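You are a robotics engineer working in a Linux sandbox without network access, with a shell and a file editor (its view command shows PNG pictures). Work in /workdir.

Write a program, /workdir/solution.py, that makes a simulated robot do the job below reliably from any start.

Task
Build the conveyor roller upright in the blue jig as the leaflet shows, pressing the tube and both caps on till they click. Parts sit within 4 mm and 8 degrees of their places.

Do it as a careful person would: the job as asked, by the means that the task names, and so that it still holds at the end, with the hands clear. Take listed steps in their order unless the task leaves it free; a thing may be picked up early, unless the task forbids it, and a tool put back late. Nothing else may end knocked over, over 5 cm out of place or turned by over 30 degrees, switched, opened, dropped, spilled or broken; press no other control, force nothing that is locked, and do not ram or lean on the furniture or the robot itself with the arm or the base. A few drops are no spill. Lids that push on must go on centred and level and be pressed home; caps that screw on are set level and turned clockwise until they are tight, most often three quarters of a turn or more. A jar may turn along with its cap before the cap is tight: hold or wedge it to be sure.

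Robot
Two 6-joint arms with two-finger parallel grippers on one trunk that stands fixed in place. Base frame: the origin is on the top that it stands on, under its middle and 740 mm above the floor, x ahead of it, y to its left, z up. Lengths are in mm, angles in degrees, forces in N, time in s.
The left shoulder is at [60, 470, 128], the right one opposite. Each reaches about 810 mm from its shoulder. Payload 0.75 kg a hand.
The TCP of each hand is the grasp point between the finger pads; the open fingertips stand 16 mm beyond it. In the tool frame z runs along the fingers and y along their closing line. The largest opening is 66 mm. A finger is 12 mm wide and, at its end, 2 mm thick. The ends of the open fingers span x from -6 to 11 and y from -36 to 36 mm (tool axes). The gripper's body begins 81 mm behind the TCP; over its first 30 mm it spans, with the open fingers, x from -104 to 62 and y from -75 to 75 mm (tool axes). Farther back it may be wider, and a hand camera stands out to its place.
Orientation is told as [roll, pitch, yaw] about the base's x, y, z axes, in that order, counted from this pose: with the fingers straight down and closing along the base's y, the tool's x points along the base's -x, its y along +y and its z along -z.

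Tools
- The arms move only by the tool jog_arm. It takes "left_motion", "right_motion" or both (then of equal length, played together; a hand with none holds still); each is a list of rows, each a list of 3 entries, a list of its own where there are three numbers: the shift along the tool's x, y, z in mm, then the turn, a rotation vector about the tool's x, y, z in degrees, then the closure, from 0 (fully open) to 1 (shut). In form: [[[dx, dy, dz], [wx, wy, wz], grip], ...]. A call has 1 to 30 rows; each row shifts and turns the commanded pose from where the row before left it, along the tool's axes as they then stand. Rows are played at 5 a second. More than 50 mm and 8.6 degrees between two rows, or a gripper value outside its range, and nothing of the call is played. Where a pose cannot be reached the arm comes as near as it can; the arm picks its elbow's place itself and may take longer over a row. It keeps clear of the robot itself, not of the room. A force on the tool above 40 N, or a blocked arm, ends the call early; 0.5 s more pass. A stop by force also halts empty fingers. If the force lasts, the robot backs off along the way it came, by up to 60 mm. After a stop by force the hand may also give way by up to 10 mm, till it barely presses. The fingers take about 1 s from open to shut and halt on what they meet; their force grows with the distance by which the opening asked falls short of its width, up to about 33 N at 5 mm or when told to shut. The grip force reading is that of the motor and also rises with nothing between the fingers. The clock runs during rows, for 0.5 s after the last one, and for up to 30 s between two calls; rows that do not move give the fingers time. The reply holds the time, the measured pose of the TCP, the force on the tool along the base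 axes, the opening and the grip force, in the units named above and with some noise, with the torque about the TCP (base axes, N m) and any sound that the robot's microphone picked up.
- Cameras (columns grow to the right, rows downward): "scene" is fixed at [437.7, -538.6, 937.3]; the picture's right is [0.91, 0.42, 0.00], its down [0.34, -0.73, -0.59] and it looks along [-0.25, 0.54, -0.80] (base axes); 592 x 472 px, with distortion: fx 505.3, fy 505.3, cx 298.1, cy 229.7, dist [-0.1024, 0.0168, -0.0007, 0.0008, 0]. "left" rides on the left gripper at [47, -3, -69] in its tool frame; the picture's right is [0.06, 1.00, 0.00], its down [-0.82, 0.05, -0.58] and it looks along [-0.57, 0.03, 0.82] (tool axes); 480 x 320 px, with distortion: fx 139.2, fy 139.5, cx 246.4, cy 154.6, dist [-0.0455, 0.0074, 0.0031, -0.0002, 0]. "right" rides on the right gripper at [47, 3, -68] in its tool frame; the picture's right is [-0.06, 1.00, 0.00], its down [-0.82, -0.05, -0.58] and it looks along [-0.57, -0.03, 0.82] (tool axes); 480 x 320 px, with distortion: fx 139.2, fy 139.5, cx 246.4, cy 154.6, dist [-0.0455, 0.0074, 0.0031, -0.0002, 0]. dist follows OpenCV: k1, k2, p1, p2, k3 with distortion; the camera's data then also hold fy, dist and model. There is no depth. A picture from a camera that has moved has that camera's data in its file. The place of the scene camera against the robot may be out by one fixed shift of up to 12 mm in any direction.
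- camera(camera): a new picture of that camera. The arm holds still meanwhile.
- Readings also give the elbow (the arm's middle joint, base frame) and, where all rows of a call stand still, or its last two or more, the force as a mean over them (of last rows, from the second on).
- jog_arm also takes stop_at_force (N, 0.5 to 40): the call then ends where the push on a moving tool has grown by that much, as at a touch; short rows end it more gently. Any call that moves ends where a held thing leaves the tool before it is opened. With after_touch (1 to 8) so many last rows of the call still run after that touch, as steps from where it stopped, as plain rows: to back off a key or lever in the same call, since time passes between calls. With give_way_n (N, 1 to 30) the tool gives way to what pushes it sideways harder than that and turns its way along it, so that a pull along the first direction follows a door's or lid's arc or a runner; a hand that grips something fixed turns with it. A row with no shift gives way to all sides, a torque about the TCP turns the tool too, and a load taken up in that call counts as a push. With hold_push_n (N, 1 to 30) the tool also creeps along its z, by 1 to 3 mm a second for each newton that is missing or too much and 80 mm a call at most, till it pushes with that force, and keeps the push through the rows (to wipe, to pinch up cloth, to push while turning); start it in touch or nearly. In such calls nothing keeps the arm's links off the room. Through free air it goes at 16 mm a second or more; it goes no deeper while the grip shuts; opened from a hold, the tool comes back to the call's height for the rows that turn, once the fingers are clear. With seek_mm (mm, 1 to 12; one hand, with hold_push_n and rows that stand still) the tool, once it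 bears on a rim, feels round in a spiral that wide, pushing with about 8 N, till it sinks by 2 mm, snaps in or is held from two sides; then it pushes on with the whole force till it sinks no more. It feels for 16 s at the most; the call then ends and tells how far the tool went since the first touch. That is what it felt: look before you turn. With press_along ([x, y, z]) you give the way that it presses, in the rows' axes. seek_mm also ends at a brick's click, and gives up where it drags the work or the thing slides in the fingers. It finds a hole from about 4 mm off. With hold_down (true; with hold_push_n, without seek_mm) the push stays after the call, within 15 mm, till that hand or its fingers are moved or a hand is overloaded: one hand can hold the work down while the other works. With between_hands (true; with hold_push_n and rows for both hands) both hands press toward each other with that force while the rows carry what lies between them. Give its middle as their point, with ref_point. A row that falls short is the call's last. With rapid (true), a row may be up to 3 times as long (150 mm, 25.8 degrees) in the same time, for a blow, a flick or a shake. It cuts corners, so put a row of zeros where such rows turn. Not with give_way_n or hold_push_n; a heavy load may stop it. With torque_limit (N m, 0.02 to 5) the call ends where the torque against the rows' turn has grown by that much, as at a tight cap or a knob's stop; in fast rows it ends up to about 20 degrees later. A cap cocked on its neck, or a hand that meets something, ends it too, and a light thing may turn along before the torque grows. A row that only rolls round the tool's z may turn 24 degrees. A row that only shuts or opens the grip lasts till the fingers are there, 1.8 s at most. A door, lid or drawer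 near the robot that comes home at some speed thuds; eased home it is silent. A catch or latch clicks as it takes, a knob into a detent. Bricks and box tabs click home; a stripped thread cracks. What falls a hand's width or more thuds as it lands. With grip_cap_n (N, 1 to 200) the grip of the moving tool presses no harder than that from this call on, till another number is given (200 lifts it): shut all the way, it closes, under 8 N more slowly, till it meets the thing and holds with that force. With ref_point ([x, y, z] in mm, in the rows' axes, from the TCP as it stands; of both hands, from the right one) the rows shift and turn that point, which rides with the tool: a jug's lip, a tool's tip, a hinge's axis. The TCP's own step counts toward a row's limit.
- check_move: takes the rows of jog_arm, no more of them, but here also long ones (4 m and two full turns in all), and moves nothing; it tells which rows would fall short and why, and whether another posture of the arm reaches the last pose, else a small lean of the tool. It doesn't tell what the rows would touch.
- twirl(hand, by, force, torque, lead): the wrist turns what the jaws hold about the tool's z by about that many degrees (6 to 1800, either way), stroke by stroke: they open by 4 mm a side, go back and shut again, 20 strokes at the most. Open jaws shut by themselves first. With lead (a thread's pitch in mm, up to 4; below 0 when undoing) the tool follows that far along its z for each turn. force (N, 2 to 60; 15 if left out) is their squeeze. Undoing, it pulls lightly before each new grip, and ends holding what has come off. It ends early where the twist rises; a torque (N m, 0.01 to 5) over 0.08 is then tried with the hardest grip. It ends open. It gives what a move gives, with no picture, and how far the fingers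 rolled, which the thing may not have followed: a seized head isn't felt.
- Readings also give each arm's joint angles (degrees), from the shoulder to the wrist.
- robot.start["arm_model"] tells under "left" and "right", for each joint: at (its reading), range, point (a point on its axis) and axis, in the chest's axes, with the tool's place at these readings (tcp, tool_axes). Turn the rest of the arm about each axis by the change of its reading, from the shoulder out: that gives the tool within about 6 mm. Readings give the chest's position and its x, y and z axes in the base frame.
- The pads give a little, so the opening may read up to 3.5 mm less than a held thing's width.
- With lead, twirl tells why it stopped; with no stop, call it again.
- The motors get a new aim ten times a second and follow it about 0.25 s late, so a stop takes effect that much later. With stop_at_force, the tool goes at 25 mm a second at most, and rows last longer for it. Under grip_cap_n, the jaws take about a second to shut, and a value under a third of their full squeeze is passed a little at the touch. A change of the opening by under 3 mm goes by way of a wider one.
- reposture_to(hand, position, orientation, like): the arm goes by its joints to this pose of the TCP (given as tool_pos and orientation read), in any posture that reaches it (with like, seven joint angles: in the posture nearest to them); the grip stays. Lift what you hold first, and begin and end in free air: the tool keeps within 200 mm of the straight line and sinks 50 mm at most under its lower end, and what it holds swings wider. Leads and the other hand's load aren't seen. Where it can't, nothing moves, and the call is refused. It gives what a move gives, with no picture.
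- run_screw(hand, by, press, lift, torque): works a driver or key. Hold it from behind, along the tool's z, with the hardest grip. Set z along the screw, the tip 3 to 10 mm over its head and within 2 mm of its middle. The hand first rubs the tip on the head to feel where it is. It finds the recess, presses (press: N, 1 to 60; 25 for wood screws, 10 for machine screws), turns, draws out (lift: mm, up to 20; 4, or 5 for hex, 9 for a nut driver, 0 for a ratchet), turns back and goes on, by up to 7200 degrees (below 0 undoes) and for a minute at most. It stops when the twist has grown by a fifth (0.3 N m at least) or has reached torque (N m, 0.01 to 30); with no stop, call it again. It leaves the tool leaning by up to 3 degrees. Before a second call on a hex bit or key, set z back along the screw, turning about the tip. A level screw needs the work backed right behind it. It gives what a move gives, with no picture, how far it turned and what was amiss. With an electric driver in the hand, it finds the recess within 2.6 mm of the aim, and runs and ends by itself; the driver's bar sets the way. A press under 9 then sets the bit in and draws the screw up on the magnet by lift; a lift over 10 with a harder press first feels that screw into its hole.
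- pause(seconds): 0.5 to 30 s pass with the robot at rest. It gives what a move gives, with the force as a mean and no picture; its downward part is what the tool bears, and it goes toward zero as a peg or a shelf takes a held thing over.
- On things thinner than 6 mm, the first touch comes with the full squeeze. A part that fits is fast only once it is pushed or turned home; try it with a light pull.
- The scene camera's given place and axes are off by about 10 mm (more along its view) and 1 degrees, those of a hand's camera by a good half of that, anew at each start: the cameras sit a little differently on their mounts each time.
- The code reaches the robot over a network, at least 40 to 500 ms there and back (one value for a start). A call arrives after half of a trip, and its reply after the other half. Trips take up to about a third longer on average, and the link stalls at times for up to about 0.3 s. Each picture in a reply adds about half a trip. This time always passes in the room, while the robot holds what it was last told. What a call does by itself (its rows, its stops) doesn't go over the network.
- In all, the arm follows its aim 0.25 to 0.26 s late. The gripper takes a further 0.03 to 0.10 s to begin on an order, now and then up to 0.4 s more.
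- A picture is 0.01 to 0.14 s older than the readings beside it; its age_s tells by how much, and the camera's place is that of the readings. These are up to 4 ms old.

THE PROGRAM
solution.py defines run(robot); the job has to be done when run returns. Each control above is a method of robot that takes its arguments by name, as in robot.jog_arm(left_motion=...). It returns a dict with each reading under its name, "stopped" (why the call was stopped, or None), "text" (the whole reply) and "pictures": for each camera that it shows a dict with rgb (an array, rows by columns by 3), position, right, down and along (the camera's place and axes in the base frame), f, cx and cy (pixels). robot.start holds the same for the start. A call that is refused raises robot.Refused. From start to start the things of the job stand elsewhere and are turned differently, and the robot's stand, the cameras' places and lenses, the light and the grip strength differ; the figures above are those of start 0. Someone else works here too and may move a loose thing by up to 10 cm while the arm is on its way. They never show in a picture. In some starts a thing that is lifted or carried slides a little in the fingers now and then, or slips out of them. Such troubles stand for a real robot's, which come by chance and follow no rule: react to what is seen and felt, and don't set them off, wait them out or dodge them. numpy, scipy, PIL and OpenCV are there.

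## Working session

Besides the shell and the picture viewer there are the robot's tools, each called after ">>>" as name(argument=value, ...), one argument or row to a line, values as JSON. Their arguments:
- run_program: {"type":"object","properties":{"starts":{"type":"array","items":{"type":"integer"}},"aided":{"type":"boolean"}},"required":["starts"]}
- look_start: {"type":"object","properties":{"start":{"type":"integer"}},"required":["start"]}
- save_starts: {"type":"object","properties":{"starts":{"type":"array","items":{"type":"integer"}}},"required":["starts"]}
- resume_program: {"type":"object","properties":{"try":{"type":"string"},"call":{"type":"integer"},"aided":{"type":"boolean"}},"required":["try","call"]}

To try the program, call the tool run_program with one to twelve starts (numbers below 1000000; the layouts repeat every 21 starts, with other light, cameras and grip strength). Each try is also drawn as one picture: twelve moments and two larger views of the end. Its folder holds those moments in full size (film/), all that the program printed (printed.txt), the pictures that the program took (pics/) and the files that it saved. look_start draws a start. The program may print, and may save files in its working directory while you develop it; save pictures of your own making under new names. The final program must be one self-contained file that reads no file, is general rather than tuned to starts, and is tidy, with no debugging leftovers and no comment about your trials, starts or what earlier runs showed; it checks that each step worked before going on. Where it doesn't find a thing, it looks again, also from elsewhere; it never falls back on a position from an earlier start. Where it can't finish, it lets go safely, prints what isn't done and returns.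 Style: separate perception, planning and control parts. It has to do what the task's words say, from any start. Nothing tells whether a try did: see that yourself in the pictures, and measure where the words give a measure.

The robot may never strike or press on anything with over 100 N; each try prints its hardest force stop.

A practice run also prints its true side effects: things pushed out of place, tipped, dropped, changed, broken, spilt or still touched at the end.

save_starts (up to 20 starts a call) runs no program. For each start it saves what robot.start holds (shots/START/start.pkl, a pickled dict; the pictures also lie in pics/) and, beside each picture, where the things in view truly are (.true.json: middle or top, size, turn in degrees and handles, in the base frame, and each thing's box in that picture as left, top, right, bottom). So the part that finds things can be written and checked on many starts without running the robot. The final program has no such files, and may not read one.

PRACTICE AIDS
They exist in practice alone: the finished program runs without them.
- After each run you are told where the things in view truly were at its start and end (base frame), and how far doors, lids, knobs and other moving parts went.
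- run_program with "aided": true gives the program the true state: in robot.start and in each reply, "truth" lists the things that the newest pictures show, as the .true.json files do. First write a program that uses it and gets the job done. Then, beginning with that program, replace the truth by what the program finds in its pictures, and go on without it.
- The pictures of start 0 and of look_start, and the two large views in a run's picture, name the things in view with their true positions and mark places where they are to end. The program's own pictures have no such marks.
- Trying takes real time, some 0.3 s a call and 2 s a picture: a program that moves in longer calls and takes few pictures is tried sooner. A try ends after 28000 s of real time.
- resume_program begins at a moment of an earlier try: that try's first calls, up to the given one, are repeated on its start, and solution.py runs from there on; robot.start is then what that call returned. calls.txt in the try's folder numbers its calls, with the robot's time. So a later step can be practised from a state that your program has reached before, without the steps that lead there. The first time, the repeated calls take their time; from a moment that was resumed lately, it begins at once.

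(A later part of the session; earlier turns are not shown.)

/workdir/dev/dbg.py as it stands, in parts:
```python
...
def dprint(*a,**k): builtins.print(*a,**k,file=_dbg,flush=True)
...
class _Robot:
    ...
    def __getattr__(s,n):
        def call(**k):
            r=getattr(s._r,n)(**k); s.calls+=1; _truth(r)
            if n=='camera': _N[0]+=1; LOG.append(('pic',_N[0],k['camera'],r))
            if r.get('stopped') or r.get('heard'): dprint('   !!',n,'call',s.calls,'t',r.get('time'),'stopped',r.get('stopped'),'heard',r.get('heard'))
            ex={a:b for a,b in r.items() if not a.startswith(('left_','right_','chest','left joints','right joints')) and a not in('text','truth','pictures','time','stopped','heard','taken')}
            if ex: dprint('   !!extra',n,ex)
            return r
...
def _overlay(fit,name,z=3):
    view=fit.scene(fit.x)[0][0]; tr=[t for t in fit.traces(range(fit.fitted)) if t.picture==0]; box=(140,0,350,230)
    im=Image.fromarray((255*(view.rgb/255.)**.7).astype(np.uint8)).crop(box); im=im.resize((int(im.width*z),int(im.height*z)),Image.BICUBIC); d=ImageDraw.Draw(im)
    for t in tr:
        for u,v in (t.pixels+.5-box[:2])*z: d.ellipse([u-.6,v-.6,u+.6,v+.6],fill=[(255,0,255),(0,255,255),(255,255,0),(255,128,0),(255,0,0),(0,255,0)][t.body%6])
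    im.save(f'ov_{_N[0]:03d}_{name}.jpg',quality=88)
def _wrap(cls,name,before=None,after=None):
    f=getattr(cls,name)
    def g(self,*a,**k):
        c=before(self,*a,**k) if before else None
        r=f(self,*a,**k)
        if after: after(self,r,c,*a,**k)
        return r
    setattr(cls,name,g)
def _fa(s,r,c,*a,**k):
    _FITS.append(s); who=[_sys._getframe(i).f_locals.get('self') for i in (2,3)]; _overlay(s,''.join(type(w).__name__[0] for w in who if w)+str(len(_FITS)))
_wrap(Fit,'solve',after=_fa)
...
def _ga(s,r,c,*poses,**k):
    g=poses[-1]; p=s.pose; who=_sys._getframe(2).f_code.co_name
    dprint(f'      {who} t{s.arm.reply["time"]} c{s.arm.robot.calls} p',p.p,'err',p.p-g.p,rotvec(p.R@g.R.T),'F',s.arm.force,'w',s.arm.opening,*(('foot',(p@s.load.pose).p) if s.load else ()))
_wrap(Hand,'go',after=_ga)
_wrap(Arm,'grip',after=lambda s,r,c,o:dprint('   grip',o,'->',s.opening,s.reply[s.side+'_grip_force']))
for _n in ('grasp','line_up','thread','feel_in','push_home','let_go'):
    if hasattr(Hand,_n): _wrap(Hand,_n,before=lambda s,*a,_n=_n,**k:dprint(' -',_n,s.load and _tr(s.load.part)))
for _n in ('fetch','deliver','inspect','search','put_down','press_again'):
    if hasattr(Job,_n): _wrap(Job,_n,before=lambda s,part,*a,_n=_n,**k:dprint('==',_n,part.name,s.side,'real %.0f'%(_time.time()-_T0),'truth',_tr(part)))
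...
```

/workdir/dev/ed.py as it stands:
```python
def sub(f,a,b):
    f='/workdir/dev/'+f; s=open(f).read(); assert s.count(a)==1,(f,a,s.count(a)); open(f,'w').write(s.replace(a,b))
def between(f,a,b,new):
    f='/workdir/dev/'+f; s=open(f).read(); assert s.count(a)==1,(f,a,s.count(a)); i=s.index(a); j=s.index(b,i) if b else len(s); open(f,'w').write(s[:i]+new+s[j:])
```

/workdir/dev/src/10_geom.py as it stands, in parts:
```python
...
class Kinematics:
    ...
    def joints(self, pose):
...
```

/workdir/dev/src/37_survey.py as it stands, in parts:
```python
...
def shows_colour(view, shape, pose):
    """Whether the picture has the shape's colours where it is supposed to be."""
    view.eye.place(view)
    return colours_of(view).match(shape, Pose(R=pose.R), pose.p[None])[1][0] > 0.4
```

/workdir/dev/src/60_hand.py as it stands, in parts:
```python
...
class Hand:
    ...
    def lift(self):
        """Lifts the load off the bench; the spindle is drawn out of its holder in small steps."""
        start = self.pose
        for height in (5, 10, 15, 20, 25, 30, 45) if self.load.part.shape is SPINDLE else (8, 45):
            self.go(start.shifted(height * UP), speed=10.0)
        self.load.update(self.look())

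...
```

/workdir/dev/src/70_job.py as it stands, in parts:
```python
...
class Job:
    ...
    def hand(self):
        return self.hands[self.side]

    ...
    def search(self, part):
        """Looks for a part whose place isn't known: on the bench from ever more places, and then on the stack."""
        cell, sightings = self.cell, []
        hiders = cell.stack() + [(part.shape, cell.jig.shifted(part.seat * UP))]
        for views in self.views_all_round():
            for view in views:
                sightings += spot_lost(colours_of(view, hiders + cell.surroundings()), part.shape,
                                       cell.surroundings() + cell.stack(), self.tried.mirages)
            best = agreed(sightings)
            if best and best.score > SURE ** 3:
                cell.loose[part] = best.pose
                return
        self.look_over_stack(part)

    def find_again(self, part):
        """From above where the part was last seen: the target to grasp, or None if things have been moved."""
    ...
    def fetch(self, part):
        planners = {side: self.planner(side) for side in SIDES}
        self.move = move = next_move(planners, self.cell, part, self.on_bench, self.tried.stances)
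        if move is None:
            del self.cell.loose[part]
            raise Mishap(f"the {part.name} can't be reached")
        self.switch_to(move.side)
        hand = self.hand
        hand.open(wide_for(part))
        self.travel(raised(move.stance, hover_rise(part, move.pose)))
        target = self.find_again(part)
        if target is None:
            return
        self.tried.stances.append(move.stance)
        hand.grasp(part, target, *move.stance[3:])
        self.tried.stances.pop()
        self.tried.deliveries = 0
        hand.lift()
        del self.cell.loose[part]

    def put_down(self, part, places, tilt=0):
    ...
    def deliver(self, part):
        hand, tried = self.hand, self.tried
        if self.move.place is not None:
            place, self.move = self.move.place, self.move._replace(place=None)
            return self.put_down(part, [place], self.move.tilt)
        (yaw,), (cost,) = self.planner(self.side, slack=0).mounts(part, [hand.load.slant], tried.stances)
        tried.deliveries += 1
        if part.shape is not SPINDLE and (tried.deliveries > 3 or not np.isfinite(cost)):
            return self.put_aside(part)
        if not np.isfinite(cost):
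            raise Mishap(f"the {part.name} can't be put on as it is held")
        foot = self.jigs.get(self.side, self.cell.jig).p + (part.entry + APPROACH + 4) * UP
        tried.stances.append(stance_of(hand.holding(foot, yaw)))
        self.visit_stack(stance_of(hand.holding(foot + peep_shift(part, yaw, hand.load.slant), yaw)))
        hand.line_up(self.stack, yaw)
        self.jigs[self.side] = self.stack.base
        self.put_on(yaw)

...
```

```bash
cd /workdir/dev; python - <<'EOF'
from ed import *
sub('src/37_survey.py','[1][0] > 0.4','[1][0] > 0.55')
sub('src/70_job.py','''        hand.lift()
        del self.cell.loose[part]
''','''        hand.lift()
''')
sub('src/70_job.py','''        hand, tried = self.hand, self.tried
''','''        hand, tried = self.hand, self.tried
        self.cell.loose.pop(part, None)
''')
sub('src/70_job.py','''                cell.loose[part] = best.pose
                return
''','''                cell.loose[part] = best.pose
                self.tried.mirages.append(best.place)
                return
        self.tried.mirages.clear()
''')
sub('src/70_job.py','''        self.tried.deliveries = 0
''','''        self.tried.deliveries, self.tried.mirages = 0, []
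''')
sub('dbg.py',"'F',s.arm.force,","'F',np.array(s.arm.reply[s.arm.side+'_contact_force']),")
sub('dbg.py',"for _n in ('grasp','line_up','thread','feel_in','push_home','let_go'):","for _n in ('grasp','line_up','enter','feel_in','push_home','let_go','set_down'):")
sub('dbg.py',"'put_down','press_again')","'put_down','look_over_stack')")
sub('dbg.py',"""def _fa(s,r,c,*a,**k):
    _FITS.append(s); who=[_sys._getframe(i).f_locals.get('self') for i in (2,3)]; _overlay(s,""","""def _fa(s,r,c,*a,**k):
    _FITS.append(r); who=[_sys._getframe(i).f_locals.get('self') for i in (2,3)]; _overlay(r,""")
sub('dbg.py',"_wrap(Arm,'grip'","""def _mb(s,*a,**k): return s.kin.joints(s.pose),s.kin.joints(s.sent),s.reply['time']
_wrap(Arm,'move',_mb,lambda s,r,c,goals,*a,**k:LOG.append(('move',s.side,c,s.kin.joints(goals[-1]),s.kin.joints(s.sent),s.kin.joints(s.pose),s.reply['time'],k,r,s.friction.middle)))
_wrap(Arm,'grip'""")
sub('dbg.py',"""            if r.get('stopped') or r.get('heard'): dprint(""","""            if r.get('stopped') and 'left the tool' in r['stopped']: dprint('   !!SLIP at',r['left_tool_pos'],r['right_tool_pos'])
            if r.get('stopped') or r.get('heard'): dprint(""")
sub('dbg.py',"""            if ex: dprint""","""            if ex and not r.get('stopped'): dprint""")
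EOF
./mk.sh dbg.py; python t13.py 2>&1 | tail -25
```

```text
1995 ../solution.py
 0 | r 4/10>2 c1 g62,19 | r 3/20>30 c6 g23,26 | r 6/25>16 c7 g44,26 | l -43/30>-2 c8 g60,26 | r -66/15>2 c4 g65,26 4s
 1 | l -2/0>-2 c0 g65,19 | l -8/0>-2 c0 g23,30 | l -4/0>-2 c0 g54,32 | l -14/5>-2 c0 g68,32 | l -1/0>-2 c0 g38,27 4s
 2 | l -2/0>-3 c0 g65,19 | l -32/0>-3 c1 g23,30 | l 20/5>-3 c0 g41,27 | l -2/0>-3 c0 g36,33 | l -74/-10>-3 c6 g28,28 3s
 3 | r 6/0>-6 c0 g64,19 | r 32/10>-5 c2 g23,29 | r -4/20>-5 c3 g53,29 | r 2/10>-5 c1 g39,29 | r 2/5>-5 c0 g43,28 4s
 4 | l -2/0>-3 c0 g65,19 | l 3/0>-3 c0 g23,29 | l 21/0>-3 c0 g30,29 | l 6/10>-3 c1 g68,30 | l -46/-5>-3 c1 g30,30 3s
 5 | l -2/0>-5 c0 g65,19 | l 5/5>-4 c1 g23,30 | l 4/0>-4 c0 g59,29 | l 2/20>-4 c4 g45,29 | l 28/5>-4 c0 g37,26 4s
 6 | l -2/0>-3 c0 g65,19 | l -6/0>-3 c1 g23,30 | l 7/0>-3 c0 g40,29 | l -14/5>-3 c6 g32,30 | l 10/0>-3 c0 g34,29 3s
 7 | l 3/0>3 c0 g65,19 | l 3/0>3 c0 g23,28 | l 16/0>3 c0 g52,29 | l 14/-10>3 c7 g24,29 | l 55/0>3 c1 g38,28 4s
 8 | r 4/0>-7 c0 g64,19 | r 3/15>-6 c2 g23,30 | l 3/25>7 c4 g60,26 | l 3/15>6 c2 g50,32 | r 0/10>-6 c1 g34,26 4s
 9 | l -2/0>-3 c0 g65,19 | l 4/0>-2 c0 g23,29 | l 0/0>-2 c0 g53,29 | l 36/0>-2 c0 g54,28 | l 94/-5>-3 c6 g28,27 3s
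10 | r 4/10>2 c1 g62,19 | r -6/20>30 c6 g23,26 | l 3/15>-2 c2 g60,28 | l 5/5>-2 c0 g60,30 | r 7/15>2 c3 g34,26 4s
11 | r 4/0>-7 c0 g64,19 | r 4/15>-7 c2 g23,30 | l -1/25>-7 c4 g60,26 | l 5/0>-92 c5 g46,31 | l -9/15>-7 c2 g33,26 4s
12 | l 3/0>2 c0 g65,19 | l 16/0>2 c0 g23,29 | l 3/10>2 c1 g59,29 | l 5/0>2 c0 g35,28 | l 7/0>2 c0 g36,28 3s
13 | r 3/10>-7 c1 g63,19 | r -3/25>-7 c4 g23,26 | l 7/15>5 c2 g60,29 | l -3/5>5 c0 g41,30 | r -2/20>-7 c3 g47,26 4s
14 | r 4/10>3 c1 g62,19 | l 3/25>-17 c5 g36,26 | l -1/15>-3 c2 g33,29 | l 7/5>-3 c0 g47,33 | r 1/25>3 c9 g20,24 4s
15 | l -2/0>-3 c0 g65,19 | l -0/0>-2 c0 g23,32 | l 5/0>-2 c0 g59,29 | l 7/0>-2 c0 g46,30 | l 5/0>-2 c0 g39,28 3s
16 | l -2/0>-3 c0 g65,19 | l -2/0>-3 c0 g23,30 | l -7/0>-3 c0 g50,32 | l -1/25>-3 c5 g68,27 | l 37/0>-3 c1 g30,28 4s
17 | r 3/10>-7 c1 g63,19 | r 0/25>-7 c4 g23,26 | l -11/15>6 c2 g60,31 | l -1/5>6 c0 g62,29 | r 1/20>-7 c3 g34,26 4s
18 | l -2/0>-3 c0 g65,19 | l -1/0>-3 c0 g23,29 | l 5/10>-3 c1 g59,29 | l 11/0>-3 c0 g45,30 | l 4/0>-3 c0 g39,28 4s
19 | l -2/0>-4 c0 g65,19 | l -0/0>-3 c0 g23,30 | l 1/0>-3 c0 g59,29 | l 2/20>-3 c5 g57,27 | l 66/-5>-3 c3 g27,27 4s
20 | l -2/0>-3 c0 g65,19 | l -48/5>-3 c1 g23,29 | l -4/0>-3 c0 g57,32 | l -25/0>-3 c0 g67,32 | l 7/0>-3 c0 g58,28 4s
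```

>>> run_program(
  starts=[2,3,4,5,6,7,8,9,10,11,12,14],
  aided=true,
)

```text
start 2: the program ran to its end; ended at 527 s after 338 calls; force stops 0; side effects: none; picture: runs/013_start2/film.png
truly, at the start (base frame, mm): steel spindle middle [488.0, 375.0, 104.0], turned -135.0 degrees; black drive pulley middle [185.0, 75.0, 23.0], turned -127.0 degrees; roller tube middle [150.0, -49.0, 50.0], turned 97.0 degrees; yellow bearing cap middle [69.0, 237.0, 14.0], turned -40.0 degrees; red spindle cap middle [137.0, 185.0, 10.0], turned 6.0 degrees; leaflet middle [441.0, 64.0, 133.0], turned -148.0 degrees
truly, at the end (base frame, mm): black drive pulley middle [237.0, 201.0, 65.0], turned -76.0 degrees; roller tube middle [238.0, 201.0, 124.0], turned 127.0 degrees; yellow bearing cap middle [238.0, 201.0, 174.0], turned -15.0 degrees; red spindle cap middle [238.0, 201.0, 201.0], turned 171.0 degrees
The yellow cap isn't home; pressing it again.
The yellow cap isn't home; pressing it again.
The yellow cap isn't home; pressing it again.
Trying again: the camera doesn't show what was expected.
The roller is built.

start 3: the program ran to its end; ended at 317 s after 283 calls; force stops 0; side effects: none; picture: runs/013_start3/film.png
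truly, at the start (base frame, mm): steel spindle middle [304.0, -276.0, 104.0], turned 135.0 degrees; black drive pulley middle [155.0, -160.0, 23.0], turned -156.0 degrees; roller tube middle [37.0, -134.0, 50.0], turned -92.0 degrees; yellow bearing cap middle [232.0, 77.0, 14.0], turned -42.0 degrees; red spindle cap middle [402.0, -149.0, 10.0], turned -14.0 degrees
truly, at the end (base frame, mm): steel spindle middle [131.0, -25.0, 110.0], turned 165.0 degrees; black drive pulley middle [130.0, -25.0, 65.0], turned 177.0 degrees; roller tube middle [130.0, -25.0, 124.0], turned -108.0 degrees; yellow bearing cap middle [130.0, -25.0, 174.0], turned -42.0 degrees; red spindle cap middle [131.0, -25.0, 201.0], turned 16.0 degrees
The roller is built.

start 4: the program ran to its end; ended at 447 s after 307 calls; force stops 0; side effects: none; picture: runs/013_start4/film.png
truly, at the start (base frame, mm): steel spindle middle [488.0, 375.0, 104.0], turned -135.0 degrees; black drive pulley middle [404.0, 356.0, 23.0], turned -106.0 degrees; roller tube middle [317.0, 281.0, 50.0], turned -1.0 degrees; yellow bearing cap middle [150.0, -88.0, 14.0], turned 149.0 degrees; red spindle cap middle [164.0, 116.0, 10.0], turned 71.0 degrees
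truly, at the end (base frame, mm): black drive pulley middle [237.0, 201.0, 65.0], turned -149.0 degrees; roller tube middle [237.0, 201.0, 124.0], turned -36.0 degrees; yellow bearing cap middle [237.0, 201.0, 174.0], turned 164.0 degrees; red spindle cap middle [237.0, 201.0, 201.0], turned 65.0 degrees
Trying again: the spindle doesn't go on.
The roller is built.

start 5: the program ran to its end; ended at 455 s after 370 calls; force stops 0; side effects: none; picture: runs/013_start5/film.png
truly, at the start (base frame, mm): steel spindle middle [488.0, 375.0, 104.0], turned -135.0 degrees; black drive pulley middle [561.0, 285.0, 23.0], turned 26.0 degrees; roller tube middle [142.0, 50.0, 50.0], turned 138.0 degrees; yellow bearing cap middle [34.0, -152.0, 14.0], turned 59.0 degrees; red spindle cap middle [210.0, 329.0, 10.0], turned -132.0 degrees
truly, at the end (base frame, mm): black drive pulley middle [237.0, 202.0, 65.0], turned -25.0 degrees; roller tube middle [237.0, 202.0, 124.0], turned 155.0 degrees; yellow bearing cap middle [237.0, 202.0, 174.0], turned 120.0 degrees; red spindle cap middle [237.0, 202.0, 201.0], turned -177.0 degrees
Trying again: the yellow cap left the fingers.
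Trying again: the yellow cap isn't where it was.
Trying again: the yellow cap can't be reached.
Trying again: the fingers missed the yellow cap.
Trying again: the fingers missed the yellow cap.
The roller is built.

start 6: the program ran to its end; ended at 468 s after 362 calls; force stops 0; side effects: none; picture: runs/013_start6/film.png
truly, at the start (base frame, mm): steel spindle middle [488.0, 375.0, 104.0], turned -135.0 degrees; black drive pulley middle [250.0, 319.0, 23.0], turned -23.0 degrees; roller tube middle [106.0, 121.0, 50.0], turned -108.0 degrees; yellow bearing cap middle [50.0, -103.0, 14.0], turned -10.0 degrees; red spindle cap middle [367.0, 216.0, 10.0], turned 69.0 degrees
truly, at the end (base frame, mm): black drive pulley middle [237.0, 201.0, 65.0], turned -80.0 degrees; roller tube middle [237.0, 201.0, 124.0], turned -73.0 degrees; yellow bearing cap middle [237.0, 201.0, 174.0], turned 13.0 degrees; red spindle cap middle [237.0, 201.0, 201.0], turned 44.0 degrees
Trying again: the camera doesn't show what was expected.
Trying again: the camera doesn't show what was expected.
The yellow cap isn't home; pressing it again.
The yellow cap isn't home; pressing it again.
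The yellow cap isn't home; pressing it again.
The roller is built.

start 7: the program ran to its end; ended at 408 s after 240 calls; force stops 1, the hardest at 40 N; side effects: none; picture: runs/013_start7/film.png
truly, at the start (base frame, mm): steel spindle middle [488.0, 445.0, 104.0], turned -135.0 degrees; black drive pulley middle [431.0, 349.0, 23.0], turned 53.0 degrees; roller tube middle [51.0, 106.0, 50.0], turned -136.0 degrees; yellow bearing cap middle [67.0, -59.0, 14.0], turned -142.0 degrees; red spindle cap middle [354.0, 220.0, 10.0], turned -132.0 degrees
truly, at the end (base frame, mm): steel spindle middle [165.0, 135.0, 98.0], turned 132.0 degrees; black drive pulley middle [431.0, 349.0, 23.0], turned 53.0 degrees; roller tube middle [51.0, 106.0, 50.0], turned -136.0 degrees; yellow bearing cap middle [67.0, -59.0, 14.0], turned -142.0 degrees; red spindle cap middle [354.0, 220.0, 10.0], turned -132.0 degrees
Trying again: the arm stopped: stopped in row 1 (left hand): the force on the tool passed its limit at 40 N (the readings are from after the stop); the commanded pose is now the measured one.
Trying again: the camera doesn't show what was expected.
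Trying again: the camera doesn't show what was expected.
Trying again: the camera doesn't show what was expected.
Trying again: the camera doesn't show what was expected.
Trying again: the camera doesn't show what was expected.
Trying again: the camera doesn't show what was expected.
Trying again: the camera doesn't show what was expected.
Trying again: the camera doesn't show what was expected.
Trying again: the camera doesn't show what was expected.
Trying again: the camera doesn't show what was expected.
Trying again: the camera doesn't show what was expected.
Trying again: the camera doesn't show what was expected.
Trying again: the camera doesn't show what was expected.
Trying again: the camera doesn't show what was expected.
Trying again: the camera doesn't show what was expected.
Trying again: the camera doesn't show what was expected.
Trying again: the camera doesn't show what was expected.
Trying again: the camera doesn't show what was expected.
Trying again: the camera doesn't show what was expected.
Trying again: the camera doesn't show what was expected.
Trying again: the camera doesn't show what was expected.
Trying again: the camera doesn't show what was expected.
Trying again: the camera doesn't show what was expected.
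Trying again: the camera doesn't show what was expected.
Trying again: the camera doesn't show what was expected.
Trying again: the camera doesn't show what was expected.
Giving up, as the spindle couldn't be mounted. Not mounted: spindle, pulley, tube, yellow cap, red cap.

start 8: the program ran to its end; ended at 509 s after 370 calls; force stops 0; side effects: none; picture: runs/013_start8/film.png
truly, at the start (base frame, mm): steel spindle middle [70.0, -310.0, 104.0], turned 90.0 degrees; black drive pulley middle [159.0, -162.0, 23.0], turned -141.0 degrees; roller tube middle [247.0, 108.0, 50.0], turned 150.0 degrees; yellow bearing cap middle [43.0, 154.0, 14.0], turned 66.0 degrees; red spindle cap middle [120.0, -248.0, 10.0], turned -102.0 degrees
truly, at the end (base frame, mm): steel spindle middle [125.0, -10.0, 110.0], turned 150.0 degrees; black drive pulley middle [125.0, -10.0, 65.0], turned -125.0 degrees; roller tube middle [125.0, -9.0, 124.0], turned 136.0 degrees; yellow bearing cap middle [125.0, -9.0, 174.0], turned -174.0 degrees; red spindle cap middle [126.0, -9.0, 201.0], turned -88.0 degrees
Trying again: the spindle doesn't go on.
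The yellow cap isn't home; pressing it again.
The yellow cap isn't home; pressing it again.
The yellow cap isn't home; pressing it again.
The roller is built.

start 9: the program ran to its end; ended at 314 s after 290 calls; force stops 0; side effects: none; picture: runs/013_start9/film.png
truly, at the start (base frame, mm): steel spindle middle [488.0, 375.0, 104.0], turned -135.0 degrees; black drive pulley middle [374.0, 260.0, 23.0], turned 62.0 degrees; roller tube middle [163.0, 81.0, 50.0], turned 4.0 degrees; yellow bearing cap middle [24.0, 151.0, 14.0], turned -26.0 degrees; red spindle cap middle [526.0, 150.0, 10.0], turned -95.0 degrees; leaflet middle [320.0, -63.0, 133.0], turned -130.0 degrees
truly, at the end (base frame, mm): black drive pulley middle [237.0, 201.0, 65.0], turned 34.0 degrees; roller tube middle [237.0, 201.0, 124.0], turned 19.0 degrees; yellow bearing cap middle [237.0, 201.0, 174.0], turned -23.0 degrees; red spindle cap middle [237.0, 201.0, 201.0], turned 159.0 degrees
The roller is built.

start 10: the program ran to its end; ended at 444 s after 325 calls; force stops 0; side effects: none; picture: runs/013_start10/film.png
truly, at the start (base frame, mm): steel spindle middle [20.0, -260.0, 104.0], turned 90.0 degrees; black drive pulley middle [198.0, -160.0, 23.0], turned 55.0 degrees; roller tube middle [198.0, 203.0, 50.0], turned -84.0 degrees; yellow bearing cap middle [218.0, 284.0, 14.0], turned -94.0 degrees; red spindle cap middle [100.0, -139.0, 10.0], turned 59.0 degrees
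truly, at the end (base frame, mm): steel spindle middle [75.0, 40.0, 110.0], turned 125.0 degrees; black drive pulley middle [75.0, 40.0, 65.0], turned 116.0 degrees; roller tube middle [75.0, 40.0, 124.0], turned -114.0 degrees; yellow bearing cap middle [75.0, 40.0, 174.0], turned -94.0 degrees; red spindle cap middle [75.0, 40.0, 201.0], turned 59.0 degrees
Trying again: the spindle doesn't go on.
Trying again: the camera doesn't show what was expected.
The roller is built.

start 11: the program ran to its end; ended at 972 s after 503 calls; force stops 1, the hardest at 51 N; side effects: none; picture: runs/013_start11/film.png
truly, at the start (base frame, mm): steel spindle middle [70.0, -310.0, 104.0], turned 90.0 degrees; black drive pulley middle [80.0, -209.0, 23.0], turned -19.0 degrees; roller tube middle [233.0, 184.0, 50.0], turned 57.0 degrees; yellow bearing cap middle [45.0, 299.0, 14.0], turned -48.0 degrees; red spindle cap middle [116.0, 128.0, 10.0], turned 124.0 degrees
truly, at the end (base frame, mm): steel spindle middle [125.0, -10.0, 110.0], turned 82.0 degrees; black drive pulley middle [80.0, -209.0, 23.0], turned -19.0 degrees; roller tube middle [233.0, 184.0, 50.0], turned 57.0 degrees; yellow bearing cap middle [45.0, 299.0, 14.0], turned -48.0 degrees; red spindle cap middle [116.0, 128.0, 10.0], turned 124.0 degrees
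Trying again: the spindle doesn't go on.
Trying again: the spindle doesn't go on.
Trying again: the spindle doesn't go on.
Trying again: the spindle doesn't go on.
Trying again: the spindle isn't on the stack.
Trying again: the spindle can't be reached.
Trying again: the fingers missed the spindle.
Trying again: the spindle isn't where it was.
Trying again: the spindle can't be reached.
Trying again: the fingers missed the spindle.
Going on, though the arm stopped: stopped in row 1 (right hand): the force on the tool passed its limit at 51 N (the readings are from after the stop); the commanded pose is now the measured one.
Trying again: the fingers missed the spindle.
Trying again: the fingers missed the spindle.
Trying again: the fingers missed the spindle.
Trying again: the fingers can't get down to the spindle.
Trying again: the fingers missed the spindle.
Trying again: the fingers missed the spindle.
Trying again: the fingers missed the spindle.
Trying again: the fingers can't get down to the spindle.
Trying again: the fingers missed the spindle.
Trying again: the spindle can't be reached.
Trying again: the camera doesn't show what was expected.
Trying again: the spindle can't be reached.
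Giving up, as the spindle couldn't be mounted. Not mounted: spindle, pulley, tube, yellow cap, red cap.

start 12: the program ran to its end; ended at 464 s after 376 calls; force stops 0; side effects: none; picture: runs/013_start12/film.png
truly, at the start (base frame, mm): steel spindle middle [488.0, 445.0, 104.0], turned -135.0 degrees; black drive pulley middle [495.0, 346.0, 23.0], turned 3.0 degrees; roller tube middle [170.0, -54.0, 50.0], turned 39.0 degrees; yellow bearing cap middle [104.0, 212.0, 14.0], turned -79.0 degrees; red spindle cap middle [295.0, 171.0, 10.0], turned -143.0 degrees
truly, at the end (base frame, mm): black drive pulley middle [238.0, 272.0, 65.0], turned -37.0 degrees; roller tube middle [238.0, 272.0, 124.0], turned 53.0 degrees; yellow bearing cap middle [238.0, 272.0, 174.0], turned -46.0 degrees; red spindle cap middle [238.0, 272.0, 201.0], turned -141.0 degrees; leaflet middle [514.0, 132.0, 133.0], turned -134.0 degrees
Trying again: the spindle doesn't go on.
Trying again: the camera doesn't show what was expected.
The yellow cap isn't home; pressing it again.
The yellow cap isn't home; pressing it again.
The yellow cap isn't home; pressing it again.
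The roller is built.

start 14: the program ran to its end; ended at 363 s after 307 calls; force stops 0; side effects: none; picture: runs/013_start14/film.png
truly, at the start (base frame, mm): steel spindle middle [20.0, -260.0, 104.0], turned 90.0 degrees; black drive pulley middle [190.0, -151.0, 23.0], turned 113.0 degrees; roller tube middle [161.0, 117.0, 50.0], turned 109.0 degrees; yellow bearing cap middle [28.0, 226.0, 14.0], turned 106.0 degrees; red spindle cap middle [64.0, -60.0, 10.0], turned 15.0 degrees
truly, at the end (base frame, mm): steel spindle middle [75.0, 40.0, 110.0], turned 77.0 degrees; black drive pulley middle [75.0, 40.0, 65.0], turned 90.0 degrees; roller tube middle [75.0, 40.0, 124.0], turned 101.0 degrees; yellow bearing cap middle [75.0, 40.0, 174.0], turned 116.0 degrees
Trying again: the yellow cap left the fingers.
The roller is built.
```

```bash
cd /workdir/runs; sed -n '1,200p' 013_start7/debug.txt | cut -c1-220 | awk '/== deliver/{c++} c<3' | tail -75
```

```text
      rise t105.8 c70 p [234.1 268.1 229.5] err [ -1.3   0.  -13.5] [ 1.9  2.2 -0. ] F [-1.7  3.4 -4.2] w 34.3
   !!extra reposture_to {'stops so far': '1, the hardest at 40 N'}
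== inspect spindle left real 151 truth ([135.0, 96.0, 6.0], 90)
  pic15 target False d [0.3 0.9 0.1] yaw -0.1 dskew [-0.2 -0.   0.1] own [-2.1  1.9  3.2] sup [62 30] [143  82] skew [ 1.5  1.9 -1.2] base [231.5 273.2  -2.2]
  pic15 target False d [ 3.2  5.3 -0.3] yaw -1.5 dskew [-1.9  0.2  0. ] own [-0.9  1.2  3.4] sup [65 30] [142  82] skew [ 1.5  1.9 -1.2] base [231.5 273.2  -2.2]
PRINT Trying again: the camera doesn't show what was expected.
   !!extra jog_arm {'stops so far': '1, the hardest at 40 N'}
      relax t108.5 c73 p [232.9 268.6 219.7] err [ -1.2   0.5 -10.1] [ 1.1  1.9 -0. ] F [ 0.4 -0.9  2.3] w 34.3
   !!extra jog_arm {'stops so far': '1, the hardest at 40 N'}
   grip 66.0 -> 66.0 0.1
   !!extra jog_arm {'stops so far': '1, the hardest at 40 N'}
      rise t111.2 c75 p [230.8 269.7 229.6] err [ -1.7   0.3 -13.4] [1.6 2.4 0. ] F [-3.4  3.4 -5.1] w 66.0
== search spindle left real 157 truth ([110.0, 80.0, 6.0], 90)
== fetch spindle left real 159 truth ([110.0, 80.0, 6.0], 90)
  plan ('left', 28.6, array([108.5,  66.5,  12.3, -60. , -30. ]), None, 0) pose [ 34.  195.5   6. ] [ 0.5 -0.9  0. ]
   !!extra jog_arm {'stops so far': '1, the hardest at 40 N'}
   grip 34 -> 34.1 0.1
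   !!extra jog_arm {'stops so far': '1, the hardest at 40 N'}
      follow t119.2 c78 p [107.9  72.4 110.6] err [ -0.6   5.9 -19.4] [3.2 1.5 0.2] F [-1.6 10.  -1.6] w 34.1
   !!extra jog_arm {'stops so far': '1, the hardest at 40 N'}
      follow t120.5 c79 p [109.3  71.1  83.2] err [ 0.8  4.6 -4.1] [ 1.   0.6 -0.1] F [ 0.3 -2.6  2.7] w 34.1
  pic17 target True d [ 10.9 -12.5  -3.4] yaw 2.1 dskew [0.1 1.7 0.1] own [] sup [60] [157] skew [ 1.   2.  -1.1] base [ 43.4 178.7 -21.1]
  pic17 target True d [  8.9 -14.1  -2.6] yaw 4.0 dskew [-0.1  3.9  0.1] own [] sup [58] [156] skew [ 1.   2.  -1.1] base [ 43.4 178.7 -21.1]
 - grasp None
   !!extra jog_arm {'stops so far': '1, the hardest at 40 N'}
      grasp t122.9 c81 p [120.7  54.2  42.7] err [ 0.1 -1.4 -0.1] [ 0.2 -0.   0.1] F [-3.7 10.2  0.9] w 34.1
  pic18 target True d [ 1.2 -1.2 -0. ] yaw 0.3 dskew [-0.1 -0.7 -0.2] own [] sup [54] [142] skew [ 0.9  1.2 -1.3] base [ 45.5 177.5 -23.1]
  pic18 target True d [ 1.2 -5.  -1.3] yaw 1.0 dskew [-0.4 -0.3  0. ] own [] sup [50] [145] skew [ 0.9  1.2 -1.3] base [ 45.5 177.5 -23.1]
   !!extra jog_arm {'stops so far': '1, the hardest at 40 N'}
      lower t124.5 c83 p [121.2  54.   34.9] err [-0.1 -0.5 -0.5] [-0.2  0.   0.1] F [-1.   1.9  2. ] w 34.1
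   !!extra jog_arm {'stops so far': '1, the hardest at 40 N'}
      lower t125.4 c84 p [121.3  54.2  26.2] err [-0.  -0.3 -1.8] [0.3 0.1 0.1] F [-1.7  0.8  3.4] w 34.1
   !!extra jog_arm {'stops so far': '1, the hardest at 40 N'}
      lower t126.4 c85 p [121.2  54.8  20. ] err [-0.1  0.3 -0.7] [0.1 0.1 0.3] F [ 1.5 -2.3  2.5] w 34.1
  pic19 target True d [-0.   0.   0.1] yaw 0.0 dskew [ 0.  0. -0.] own [] sup [55] [120] skew [ 0.9  1.3 -1.3] base [ 45.4 177.6 -23.1]
  pic19 target True d [ 4.6 -3.8 -6.9] yaw 1.5 dskew [-0.1 -1.7 -0. ] own [] sup [56] [135] skew [ 0.9  1.3 -1.3] base [ 45.4 177.6 -23.1]
   !!extra jog_arm {'stops so far': '1, the hardest at 40 N'}
      relax t127.9 c87 p [121.1  55.3  19.4] err [-0.1  0.5 -0.6] [ 0.1 -0.  -0. ] F [-0.3  1.4  0.6] w 34.1
   !!extra jog_arm {'stops so far': '1, the hardest at 40 N'}
   grip 0 -> 10.9 33.5
   !!extra jog_arm {'stops so far': '1, the hardest at 40 N'}
      lift t130.7 c89 p [120.5  57.3  21.2] err [-0.5  2.  -3.1] [0.7 0.2 0. ] F [ 0.1 -1.1 -4.5] w 10.9 foot [ 44.9 180.2 -19.5]
   !!extra jog_arm {'stops so far': '1, the hardest at 40 N'}
      lift t131.7 c90 p [120.8  55.8  24.9] err [-0.2  0.5 -4.4] [ 0.6  0.2 -0.1] F [-0.1  1.5 -6. ] w 10.9 foot [ 45.4 178.7 -16.1]
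   !!extra jog_arm {'stops so far': '1, the hardest at 40 N'}
      lift t132.6 c91 p [120.7  55.8  33.7] err [-0.3  0.5 -0.6] [ 0.1  0.1 -0.2] F [ 0.2 -1.9 -5.7] w 10.9 foot [ 45.6 178.5  -8.5]
   !!extra jog_arm {'stops so far': '1, the hardest at 40 N'}
      lift t133.6 c92 p [122.5  55.1  39.6] err [ 1.5 -0.2  0.3] [-0.1  0.   0. ] F [ 0.1 -1.4 -5.5] w 10.9 foot [ 46.9 177.3  -3.1]
   !!extra jog_arm {'stops so far': '1, the hardest at 40 N'}
      lift t134.5 c93 p [121.   55.1  43.6] err [ 0.  -0.2 -0.7] [ 0.  -0.1  0.1] F [ 0.   1.8 -6.2] w 10.9 foot [ 45.5 177.4   1.1]
   !!extra jog_arm {'stops so far': '1, the hardest at 40 N'}
      lift t135.5 c94 p [121.1  55.5  49.4] err [0.1 0.2 0.1] [ 0.  -0.1 -0. ] F [-0.7  0.7 -6.2] w 10.9 foot [ 45.8 178.    6.9]
   !!extra jog_arm {'stops so far': '1, the hardest at 40 N'}
      lift t136.6 c95 p [121.2  55.   64. ] err [ 0.2 -0.3 -0.3] [ 0.  -0.1 -0. ] F [ 0.4  2.7 -6. ] w 10.9 foot [ 45.9 177.5  21.5]
  pic20 load True (array([-1. ,  0.3, -2.4,  0.8, -0.7, -0.7]), 59, 110) (array([-8.3, -0.2,  7.7,  0.5,  5. , -0.6]), 65, 116) H [100.5  -1.8 108. ] slant 43.7 truth ([109.0, 79.0, 51.0], 90)
== deliver spindle left real 188 truth ([109.0, 79.0, 51.0], 90)
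   !!extra jog_arm {'stops so far': '1, the hardest at 40 N'}
      follow t141.0 c97 p [119.1  58.6 253.7] err [-2.1  3.6  3.7] [-0.6  0.2  0. ] F [ 1.4 -9.1  2.9] w 10.9 foot [105.3 136.5 129.2]
   !!extra jog_arm {'stops so far': '1, the hardest at 40 N'}
      follow t145.9 c98 p [229.4 275.2 255.4] err [-0.6  0.7  5.4] [-0.4 -0.4 -0.2] F [ 3.4 -5.4  1.9] w 10.9 foot [176.5 334.  130.9]
   !!extra jog_arm {'stops so far': '1, the hardest at 40 N'}
      follow t148.1 c99 p [229.3 275.8 215.9] err [-0.7  1.3  0.9] [-0.4  0.1  0.1] F [ 3.9 -2.8  1.6] w 10.9 foot [229.1 272.   68.4]
 - line_up ([235.0, 272.0, 185.0], 15)
  pic21 load True (array([ 0.2,  0.2, -1.4, -0.2,  2.4,  0.2]), 58, 106) (array([-9.2, -0.3,  5.9, -0.5, 13.4,  0.5]), 91, 112) H [111.6  -0.3  88.6] slant 57.1 truth ([235.0, 272.0, 184.0], 15)
  pic21 target True d [ 3.4 -1.1  0.4] yaw -0.9 dskew [ 0.   0.3 -0. ] own [] sup [95] [24] skew [ 0.9  1.1 -1.3] base [235.2 272.3  -2.1]
   !!extra jog_arm {'stops so far': '1, the hardest at 40 N'}
      line_up t150.0 c101 p [223.9 281.4 201.7] err [-1.5 -0.7 -0.1] [-0.5  0.3 -0.3] F [ 1.  -3.1  2.3] w 10.9 foot [233.  270.2  59.9]
  pic22 load True (array([ 0.2,  0. ,  3. ,  0. ,  1.7, -0. ]), 89, 111) H [114.1  -0.3  88.4] slant 58.8 truth ([235.0, 273.0, 173.0], 2)
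  pic22 target False d [0. 0. 0.] yaw 0.0 dskew [0. 0. 0.] own [] sup [0] [0.] skew [ 0.9  1.1 -1.3] base [235.2 272.3  -2.1]
  pic22 target False d [0. 0. 0.] yaw 0.0 dskew [0. 0. 0.] own [] sup [0] [0.] skew [ 0.9  1.1 -1.3] base [235.2 272.3  -2.1]
PRINT Trying again: the camera doesn't show what was expected.
   !!extra jog_arm {'stops so far': '1, the hardest at 40 N'}
      relax t151.3 c103 p [224.2 281.9 201.3] err [ 0.3  0.5 -0.4] [-0.  -0.1  0.3] F [-0.6  2.1 -2.8] w 10.9 foot [232.6 271.8  57.5]
   !!extra jog_arm {'stops so far': '1, the hardest at 40 N'}
      rise t153.9 c104 p [224.8 280.1 364.7] err [ 0.6 -1.8 -6.2] [0.6 0.4 0.3] F [-0.7  2.8 -7.4] w 10.9 foot [232.3 271.6 220.8]
```

```bash
cd /workdir/runs; cat 013_start4/debug.txt | cut -c1-200 | awk '/== deliver spindle/{c++} /== inspect spindle/{exit} c>=1' | head -60
```

```text
== deliver spindle left real 102 truth ([488.0, 374.0, 149.0], 0)
      follow t74.9 c42 p [480.3 374.5 298.5] err [ 0.9 -0.7 -1.5] [-0.   0.  -0.1] F [-9.3  1.8 -8. ] w 11.2 foot [475.3 375.5 149.5]
      follow t80.0 c43 p [231.4 200.9 301.3] err [-2.8  0.1  1.3] [ 0.1 -0.7  0.2] F [ 4.  -5.5  2.4] w 11.2 foot [231.6 203.6 152.2]
      follow t82.2 c44 p [235.4 201.7 218.1] err [ 1.2  0.9 -1. ] [0.1 0.1 0.2] F [ 1.4 -2.8  2.1] w 11.2 foot [233.5 204.3  69. ]
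 - line_up ([241.0, 204.0, 163.0], 0)
  pic12 load True (array([-1.3,  0.2,  1.3, -0.1, -1.2, -0. ]), 81, 91) H [  0.1   0.3 150.3] slant -0.7 truth ([241.0, 204.0, 163.0], 0)
  pic12 target True d [-1.8 -0.8 -1.3] yaw -5.0 dskew [-0.3  1.1 -0.1] own [] sup [80] [134] skew [-4.7  0.9  2. ] base [230.7 202.5  -1.3]
      line_up t84.1 c46 p [231.9 201.2 211.6] err [0.2 0.4 0.6] [0.1 0.1 0.1] F [ 3.3 -2.7  1.3] w 11.2 foot [230.8 203.   61.3]
  pic13 load True (array([ 1. , -0.1,  0. ,  0.1,  1.1,  0. ]), 77, 94) H [  3.7  -0.2 150.4] slant 0.4 truth ([237.0, 204.0, 156.0], 0)
  pic13 target True d [ 0.   0.4 -0.1] yaw -0.0 dskew [-0.1  0.1  0. ] own [] sup [80] [127] skew [-4.8  0.9  2. ] base [230.8 202.9  -1.4]
 - enter ([237.0, 204.0, 156.0], 0)
      enter t85.7 c48 p [231.9 201.  209.6] err [-0.3  0.4  0.6] [-0.1 -0.2 -0.2] F [ 3.6 -6.   0.5] w 11.2 foot [230.9 203.   59.2]
  pic14 load True (array([ 1.1, -0.2, -0.1,  0.2,  1.1,  0. ]), 72, 94) H [  7.5  -1.  150.3] slant 1.5 truth ([238.0, 202.0, 154.0], 1)
  pic14 target True d [ 0.1 -0.2 -0.1] yaw 0.1 dskew [ 0. -0. -0.] own [] sup [82] [133] skew [-4.7  0.9  2. ] base [230.9 202.7  -1.5]
      lower t87.4 c50 p [232.8 199.1 205.2] err [-0.1 -0.6 -0.2] [ 0.1 -0.1 -0.3] F [ 4.3 -6.5  0.6] w 11.2 foot [231.  202.3  54.8]
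      lower t88.5 c51 p [232.9 200.  200.5] err [-0.   0.3 -0.6] [0.1 0.  0. ] F [ 1.7 -2.   1.5] w 11.2 foot [230.8 203.3  50.1]
      lower t89.5 c52 p [233.3 199.9 196.9] err [ 0.4  0.2 -0. ] [-0.1 -0.1  0.1] F [ 2.3 -1.7  2.2] w 11.2 foot [231.6 202.5  46.4]
      lower t90.6 c53 p [233.1 199.3 194.7] err [ 0.2 -0.4  1.1] [-0.2 -0.1  0.2] F [-0.2  0.4  9.7] w 11.2 foot [231.2 201.8  44.2]
      lower t91.7 c54 p [234.3 197.8 194.4] err [ 1.4 -1.9  4.2] [-0.6 -0.5  0.2] F [ 1.5 -3.6 17.6] w 11.2 foot [233.4 199.1  43.9]
      lower t92.7 c55 p [234.6 197.  192.8] err [ 1.7 -2.7  5.9] [-1.  -0.7  0.2] F [ 1.6 -3.3 19.8] w 11.2 foot [234.3 197.4  42.3]
 - feel_in ([240.0, 198.0, 139.0], 1)
      relax t93.7 c56 p [234.4 197.  192.8] err [-0.2  0.   0. ] [-0.1  0.1 -0. ] F [-1.   1.  -1.6] w 11.2 foot [233.9 197.3  42.3]
   !!extra jog_arm {'the left tool went since the first touch': [-2.2, -5.0, -3.7]}
      rise t113.8 c59 p [232.8 190.5 205.6] err [-0.8 -0.3 -3.3] [0.2 0.7 0.2] F [-0.1 -1.  -5.2] w 11.2 foot [233.4 188.4  55.1]
 - enter ([238.0, 193.0, 156.0], 1)
      enter t115.1 c60 p [233.2 200.3 209.1] err [0.3 0.6 0.2] [-0.5  0.6 -0. ] F [-2.4  4.3 -4.2] w 11.2 foot [229.6 202.   58.7]
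  pic15 load True (array([-0.7,  0.2, -3. , -0.8,  3.1,  0. ]), 61, 98) (array([-3.5,  0.3, -5.3, -1. ,  3.4,  0.1]), 79, 101) H [ 12.3   1.7 144.4] slant 4.8 truth ([237.0, 205.0, 160.0], 4)
  pic15 target True d [ 0.1 -0.2  0.1] yaw 0.1 dskew [ 0.   0.1 -0.1] own [] sup [84] [133] skew [-4.7  1.   1.9] base [231.  202.5  -1.4]
      lower t116.8 c62 p [231.1 202.1 203. ] err [ 0.  -0.4 -1.7] [0.2 0.7 0.2] F [ 3.  -5.1  0.5] w 11.2 foot [229.2 202.5  58. ]
      lower t117.9 c63 p [230.7 202.2 200.9] err [-0.4 -0.3  0.6] [-0.2  0.6  0.2] F [ 4.9 -5.4 -0.1] w 11.2 foot [229.2 201.6  55.9]
      lower t118.9 c64 p [230.6 202.8 195.1] err [-0.5  0.3 -0.8] [-0.1  0.2  0.1] F [ 2.4 -1.9  0.6] w 11.2 foot [230.1 202.5  50.1]
      lower t120.0 c65 p [231.9 201.4 189.4] err [ 0.8 -1.1 -2.2] [0.2 0.4 0.1] F [-0.6  0.1  9.8] w 11.2 foot [230.8 202.   44.4]
      lower t121.2 c66 p [230.9 202.5 189.3] err [-0.2  0.   2.9] [-0.5 -0.4 -0.1] F [ 3.1 -4.7  5. ] w 11.2 foot [231.9 201.1  44.3]
      lower t122.3 c67 p [232.4 200.6 188.9] err [ 1.3 -1.9  5.4] [-1.2 -0.9 -0. ] F [-0.3 -1.1 15. ] w 11.2 foot [234.5 197.5  44. ]
 - feel_in ([237.0, 203.0, 139.0], 2)
      relax t123.3 c68 p [232.7 200.3 189. ] err [ 0.3 -0.3  0.1] [-0.1  0.  -0. ] F [1.4 0.5 2.2] w 11.2 foot [234.7 196.9  44.1]
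   !!extra jog_arm {'the left tool went since the first touch': [5.3, -0.7, -3.0]}
PRINT Trying again: the spindle doesn't go on.
      relax t142.9 c71 p [239.2 197.1 185.8] err [-0.4 -0.3  0.1] [-0.1  0.1 -0. ] F [ 0.3  0.8 -2. ] w 11.2 foot [242.2 189.2  41.1]
      rise t145.8 c72 p [239.4 194.7 367.8] err [ 0.2 -2.4 -4.1] [ 0.1  0.4 -0.1] F [-3.4  4.4 -8.7] w 11.2 foot [241.4 187.1 223. ]
== deliver spindle left real 207 truth ([242.0, 197.0, 321.0], 6)
      follow t149.1 c73 p [229.5 203.  249.3] err [-1.3  0.1 -0.7] [-0.2  0.3 -0.4] F [ 4.  -4.9  1.3] w 11.2 foot [229.2 204.2 104.3]
      follow t150.3 c74 p [231.3 201.7 212. ] err [ 0.5 -1.2 -1.5] [0.2 0.3 0.3] F [0.8 0.  1.1] w 11.2 foot [230.9 203.7  67. ]
 - line_up ([235.0, 202.0, 167.0], 5)
  pic16 load True (array([ 0.4,  0. , -0.8,  0.9,  6.7, -0.1]), 68, 111) H [ 28.5  -0.4 141.7] slant 11.6 truth ([235.0, 202.0, 166.0], 5)
  pic16 target True d [-1.7 -1.7 -4.4] yaw 1.5 dskew [ 1.2 -2.6 -0. ] own [] sup [86] [136] skew [-3.2 -2.6  2.2] base [229.1 201.2  -5.8]
      line_up t152.3 c76 p [228.1 201.1 201.7] err [-0.5 -0.1  1. ] [-0.4  0.2  0.1] F [ 4.2 -5.7  0.4] w 11.2 foot [228.2 200.   57.2]
  pic17 load True (array([-0.7,  0. , -5.2,  0.2,  1.7, -0. ]), 74, 115) H [ 31.7  -0.8 135.6] slant 13.3 truth ([235.0, 200.0, 158.0], 1)
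  pic17 target True d [ 0.1  0.5 -0.6] yaw 0.8 dskew [ 0.2 -0.2 -0.6] own [] sup [82] [139] skew [-2.9 -2.8  1.7] base [229.2 201.7  -6.5]
 - enter ([235.0, 200.0, 158.0], 1)
      enter t154.0 c78 p [228.5 202.2 193.5] err [-0.4  0.5  0.7] [0.2 0.  0.2] F [ 1.6 -2.6  1.4] w 11.2 foot [228.8 202.7  54.2]
  pic18 load True (array([-0.8, -0. , -3.7,  0.1,  0.5, -0. ]), 83, 112) H [ 32.   -1.1 131.7] slant 13.8 truth ([237.0, 201.0, 150.0], 1)
  pic18 target True d [ 0.4  0.2 -0.3] yaw 0.2 dskew [ 0.  -0.1 -0.1] own [] sup [86] [137] skew [-2.9 -2.9  1.6] base [229.6 201.9  -6.8]
      lower t155.7 c80 p [228.9 201.8 190.1] err [-0.5 -0.1  0.8] [ 0.  -0.  -0.1] F [ 1.  -2.4  0.6] w 11.2 foot [229.1 201.9  54.6]
      lower t156.8 c81 p [229.  202.  184.4] err [-0.4  0.1 -0.7] [-0.1 -0.2  0. ] F [-0.2  0.1  0.7] w 11.2 foot [229.6 201.7  48.9]
      lower t157.8 c82 p [229.6 201.4 178.9] err [ 0.2 -0.5 -2. ] [0.2 0.2 0.1] F [ 0.  -1.   1.5] w 11.2 foot [229.4 201.8  43.4]
      lower t158.9 c83 p [229.4 201.6 177.2] err [-0.  -0.3  0.5] [0.2 0.2 0.1] F [ 2.7 -5.7  0.1] w 11.2 foot [229.2 202.   41.7]
      lower t159.9 c84 p [229.4 201.9 173.6] err [-0.  -0.  -0.2] [-0.   0.1  0. ] F [ 3.2 -5.8  0.5] w 11.2 foot [229.3 201.8  38.1]
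      lower t161.0 c85 p [228.9 202.  169.6] err [-0.5  0.1 -0.8] [ 0.2 -0.   0. ] F [0.8 0.  1.8] w 11.2 foot [229.2 202.5  34.1]
      lower t162.0 c86 p [229.7 202.5 166.7] err [ 0.3  0.6 -0.3] [ 0.  -0.1  0.1] F [ 0.9 -3.1  1.6] w 11.2 foot [230.2 202.5  31.2]
```

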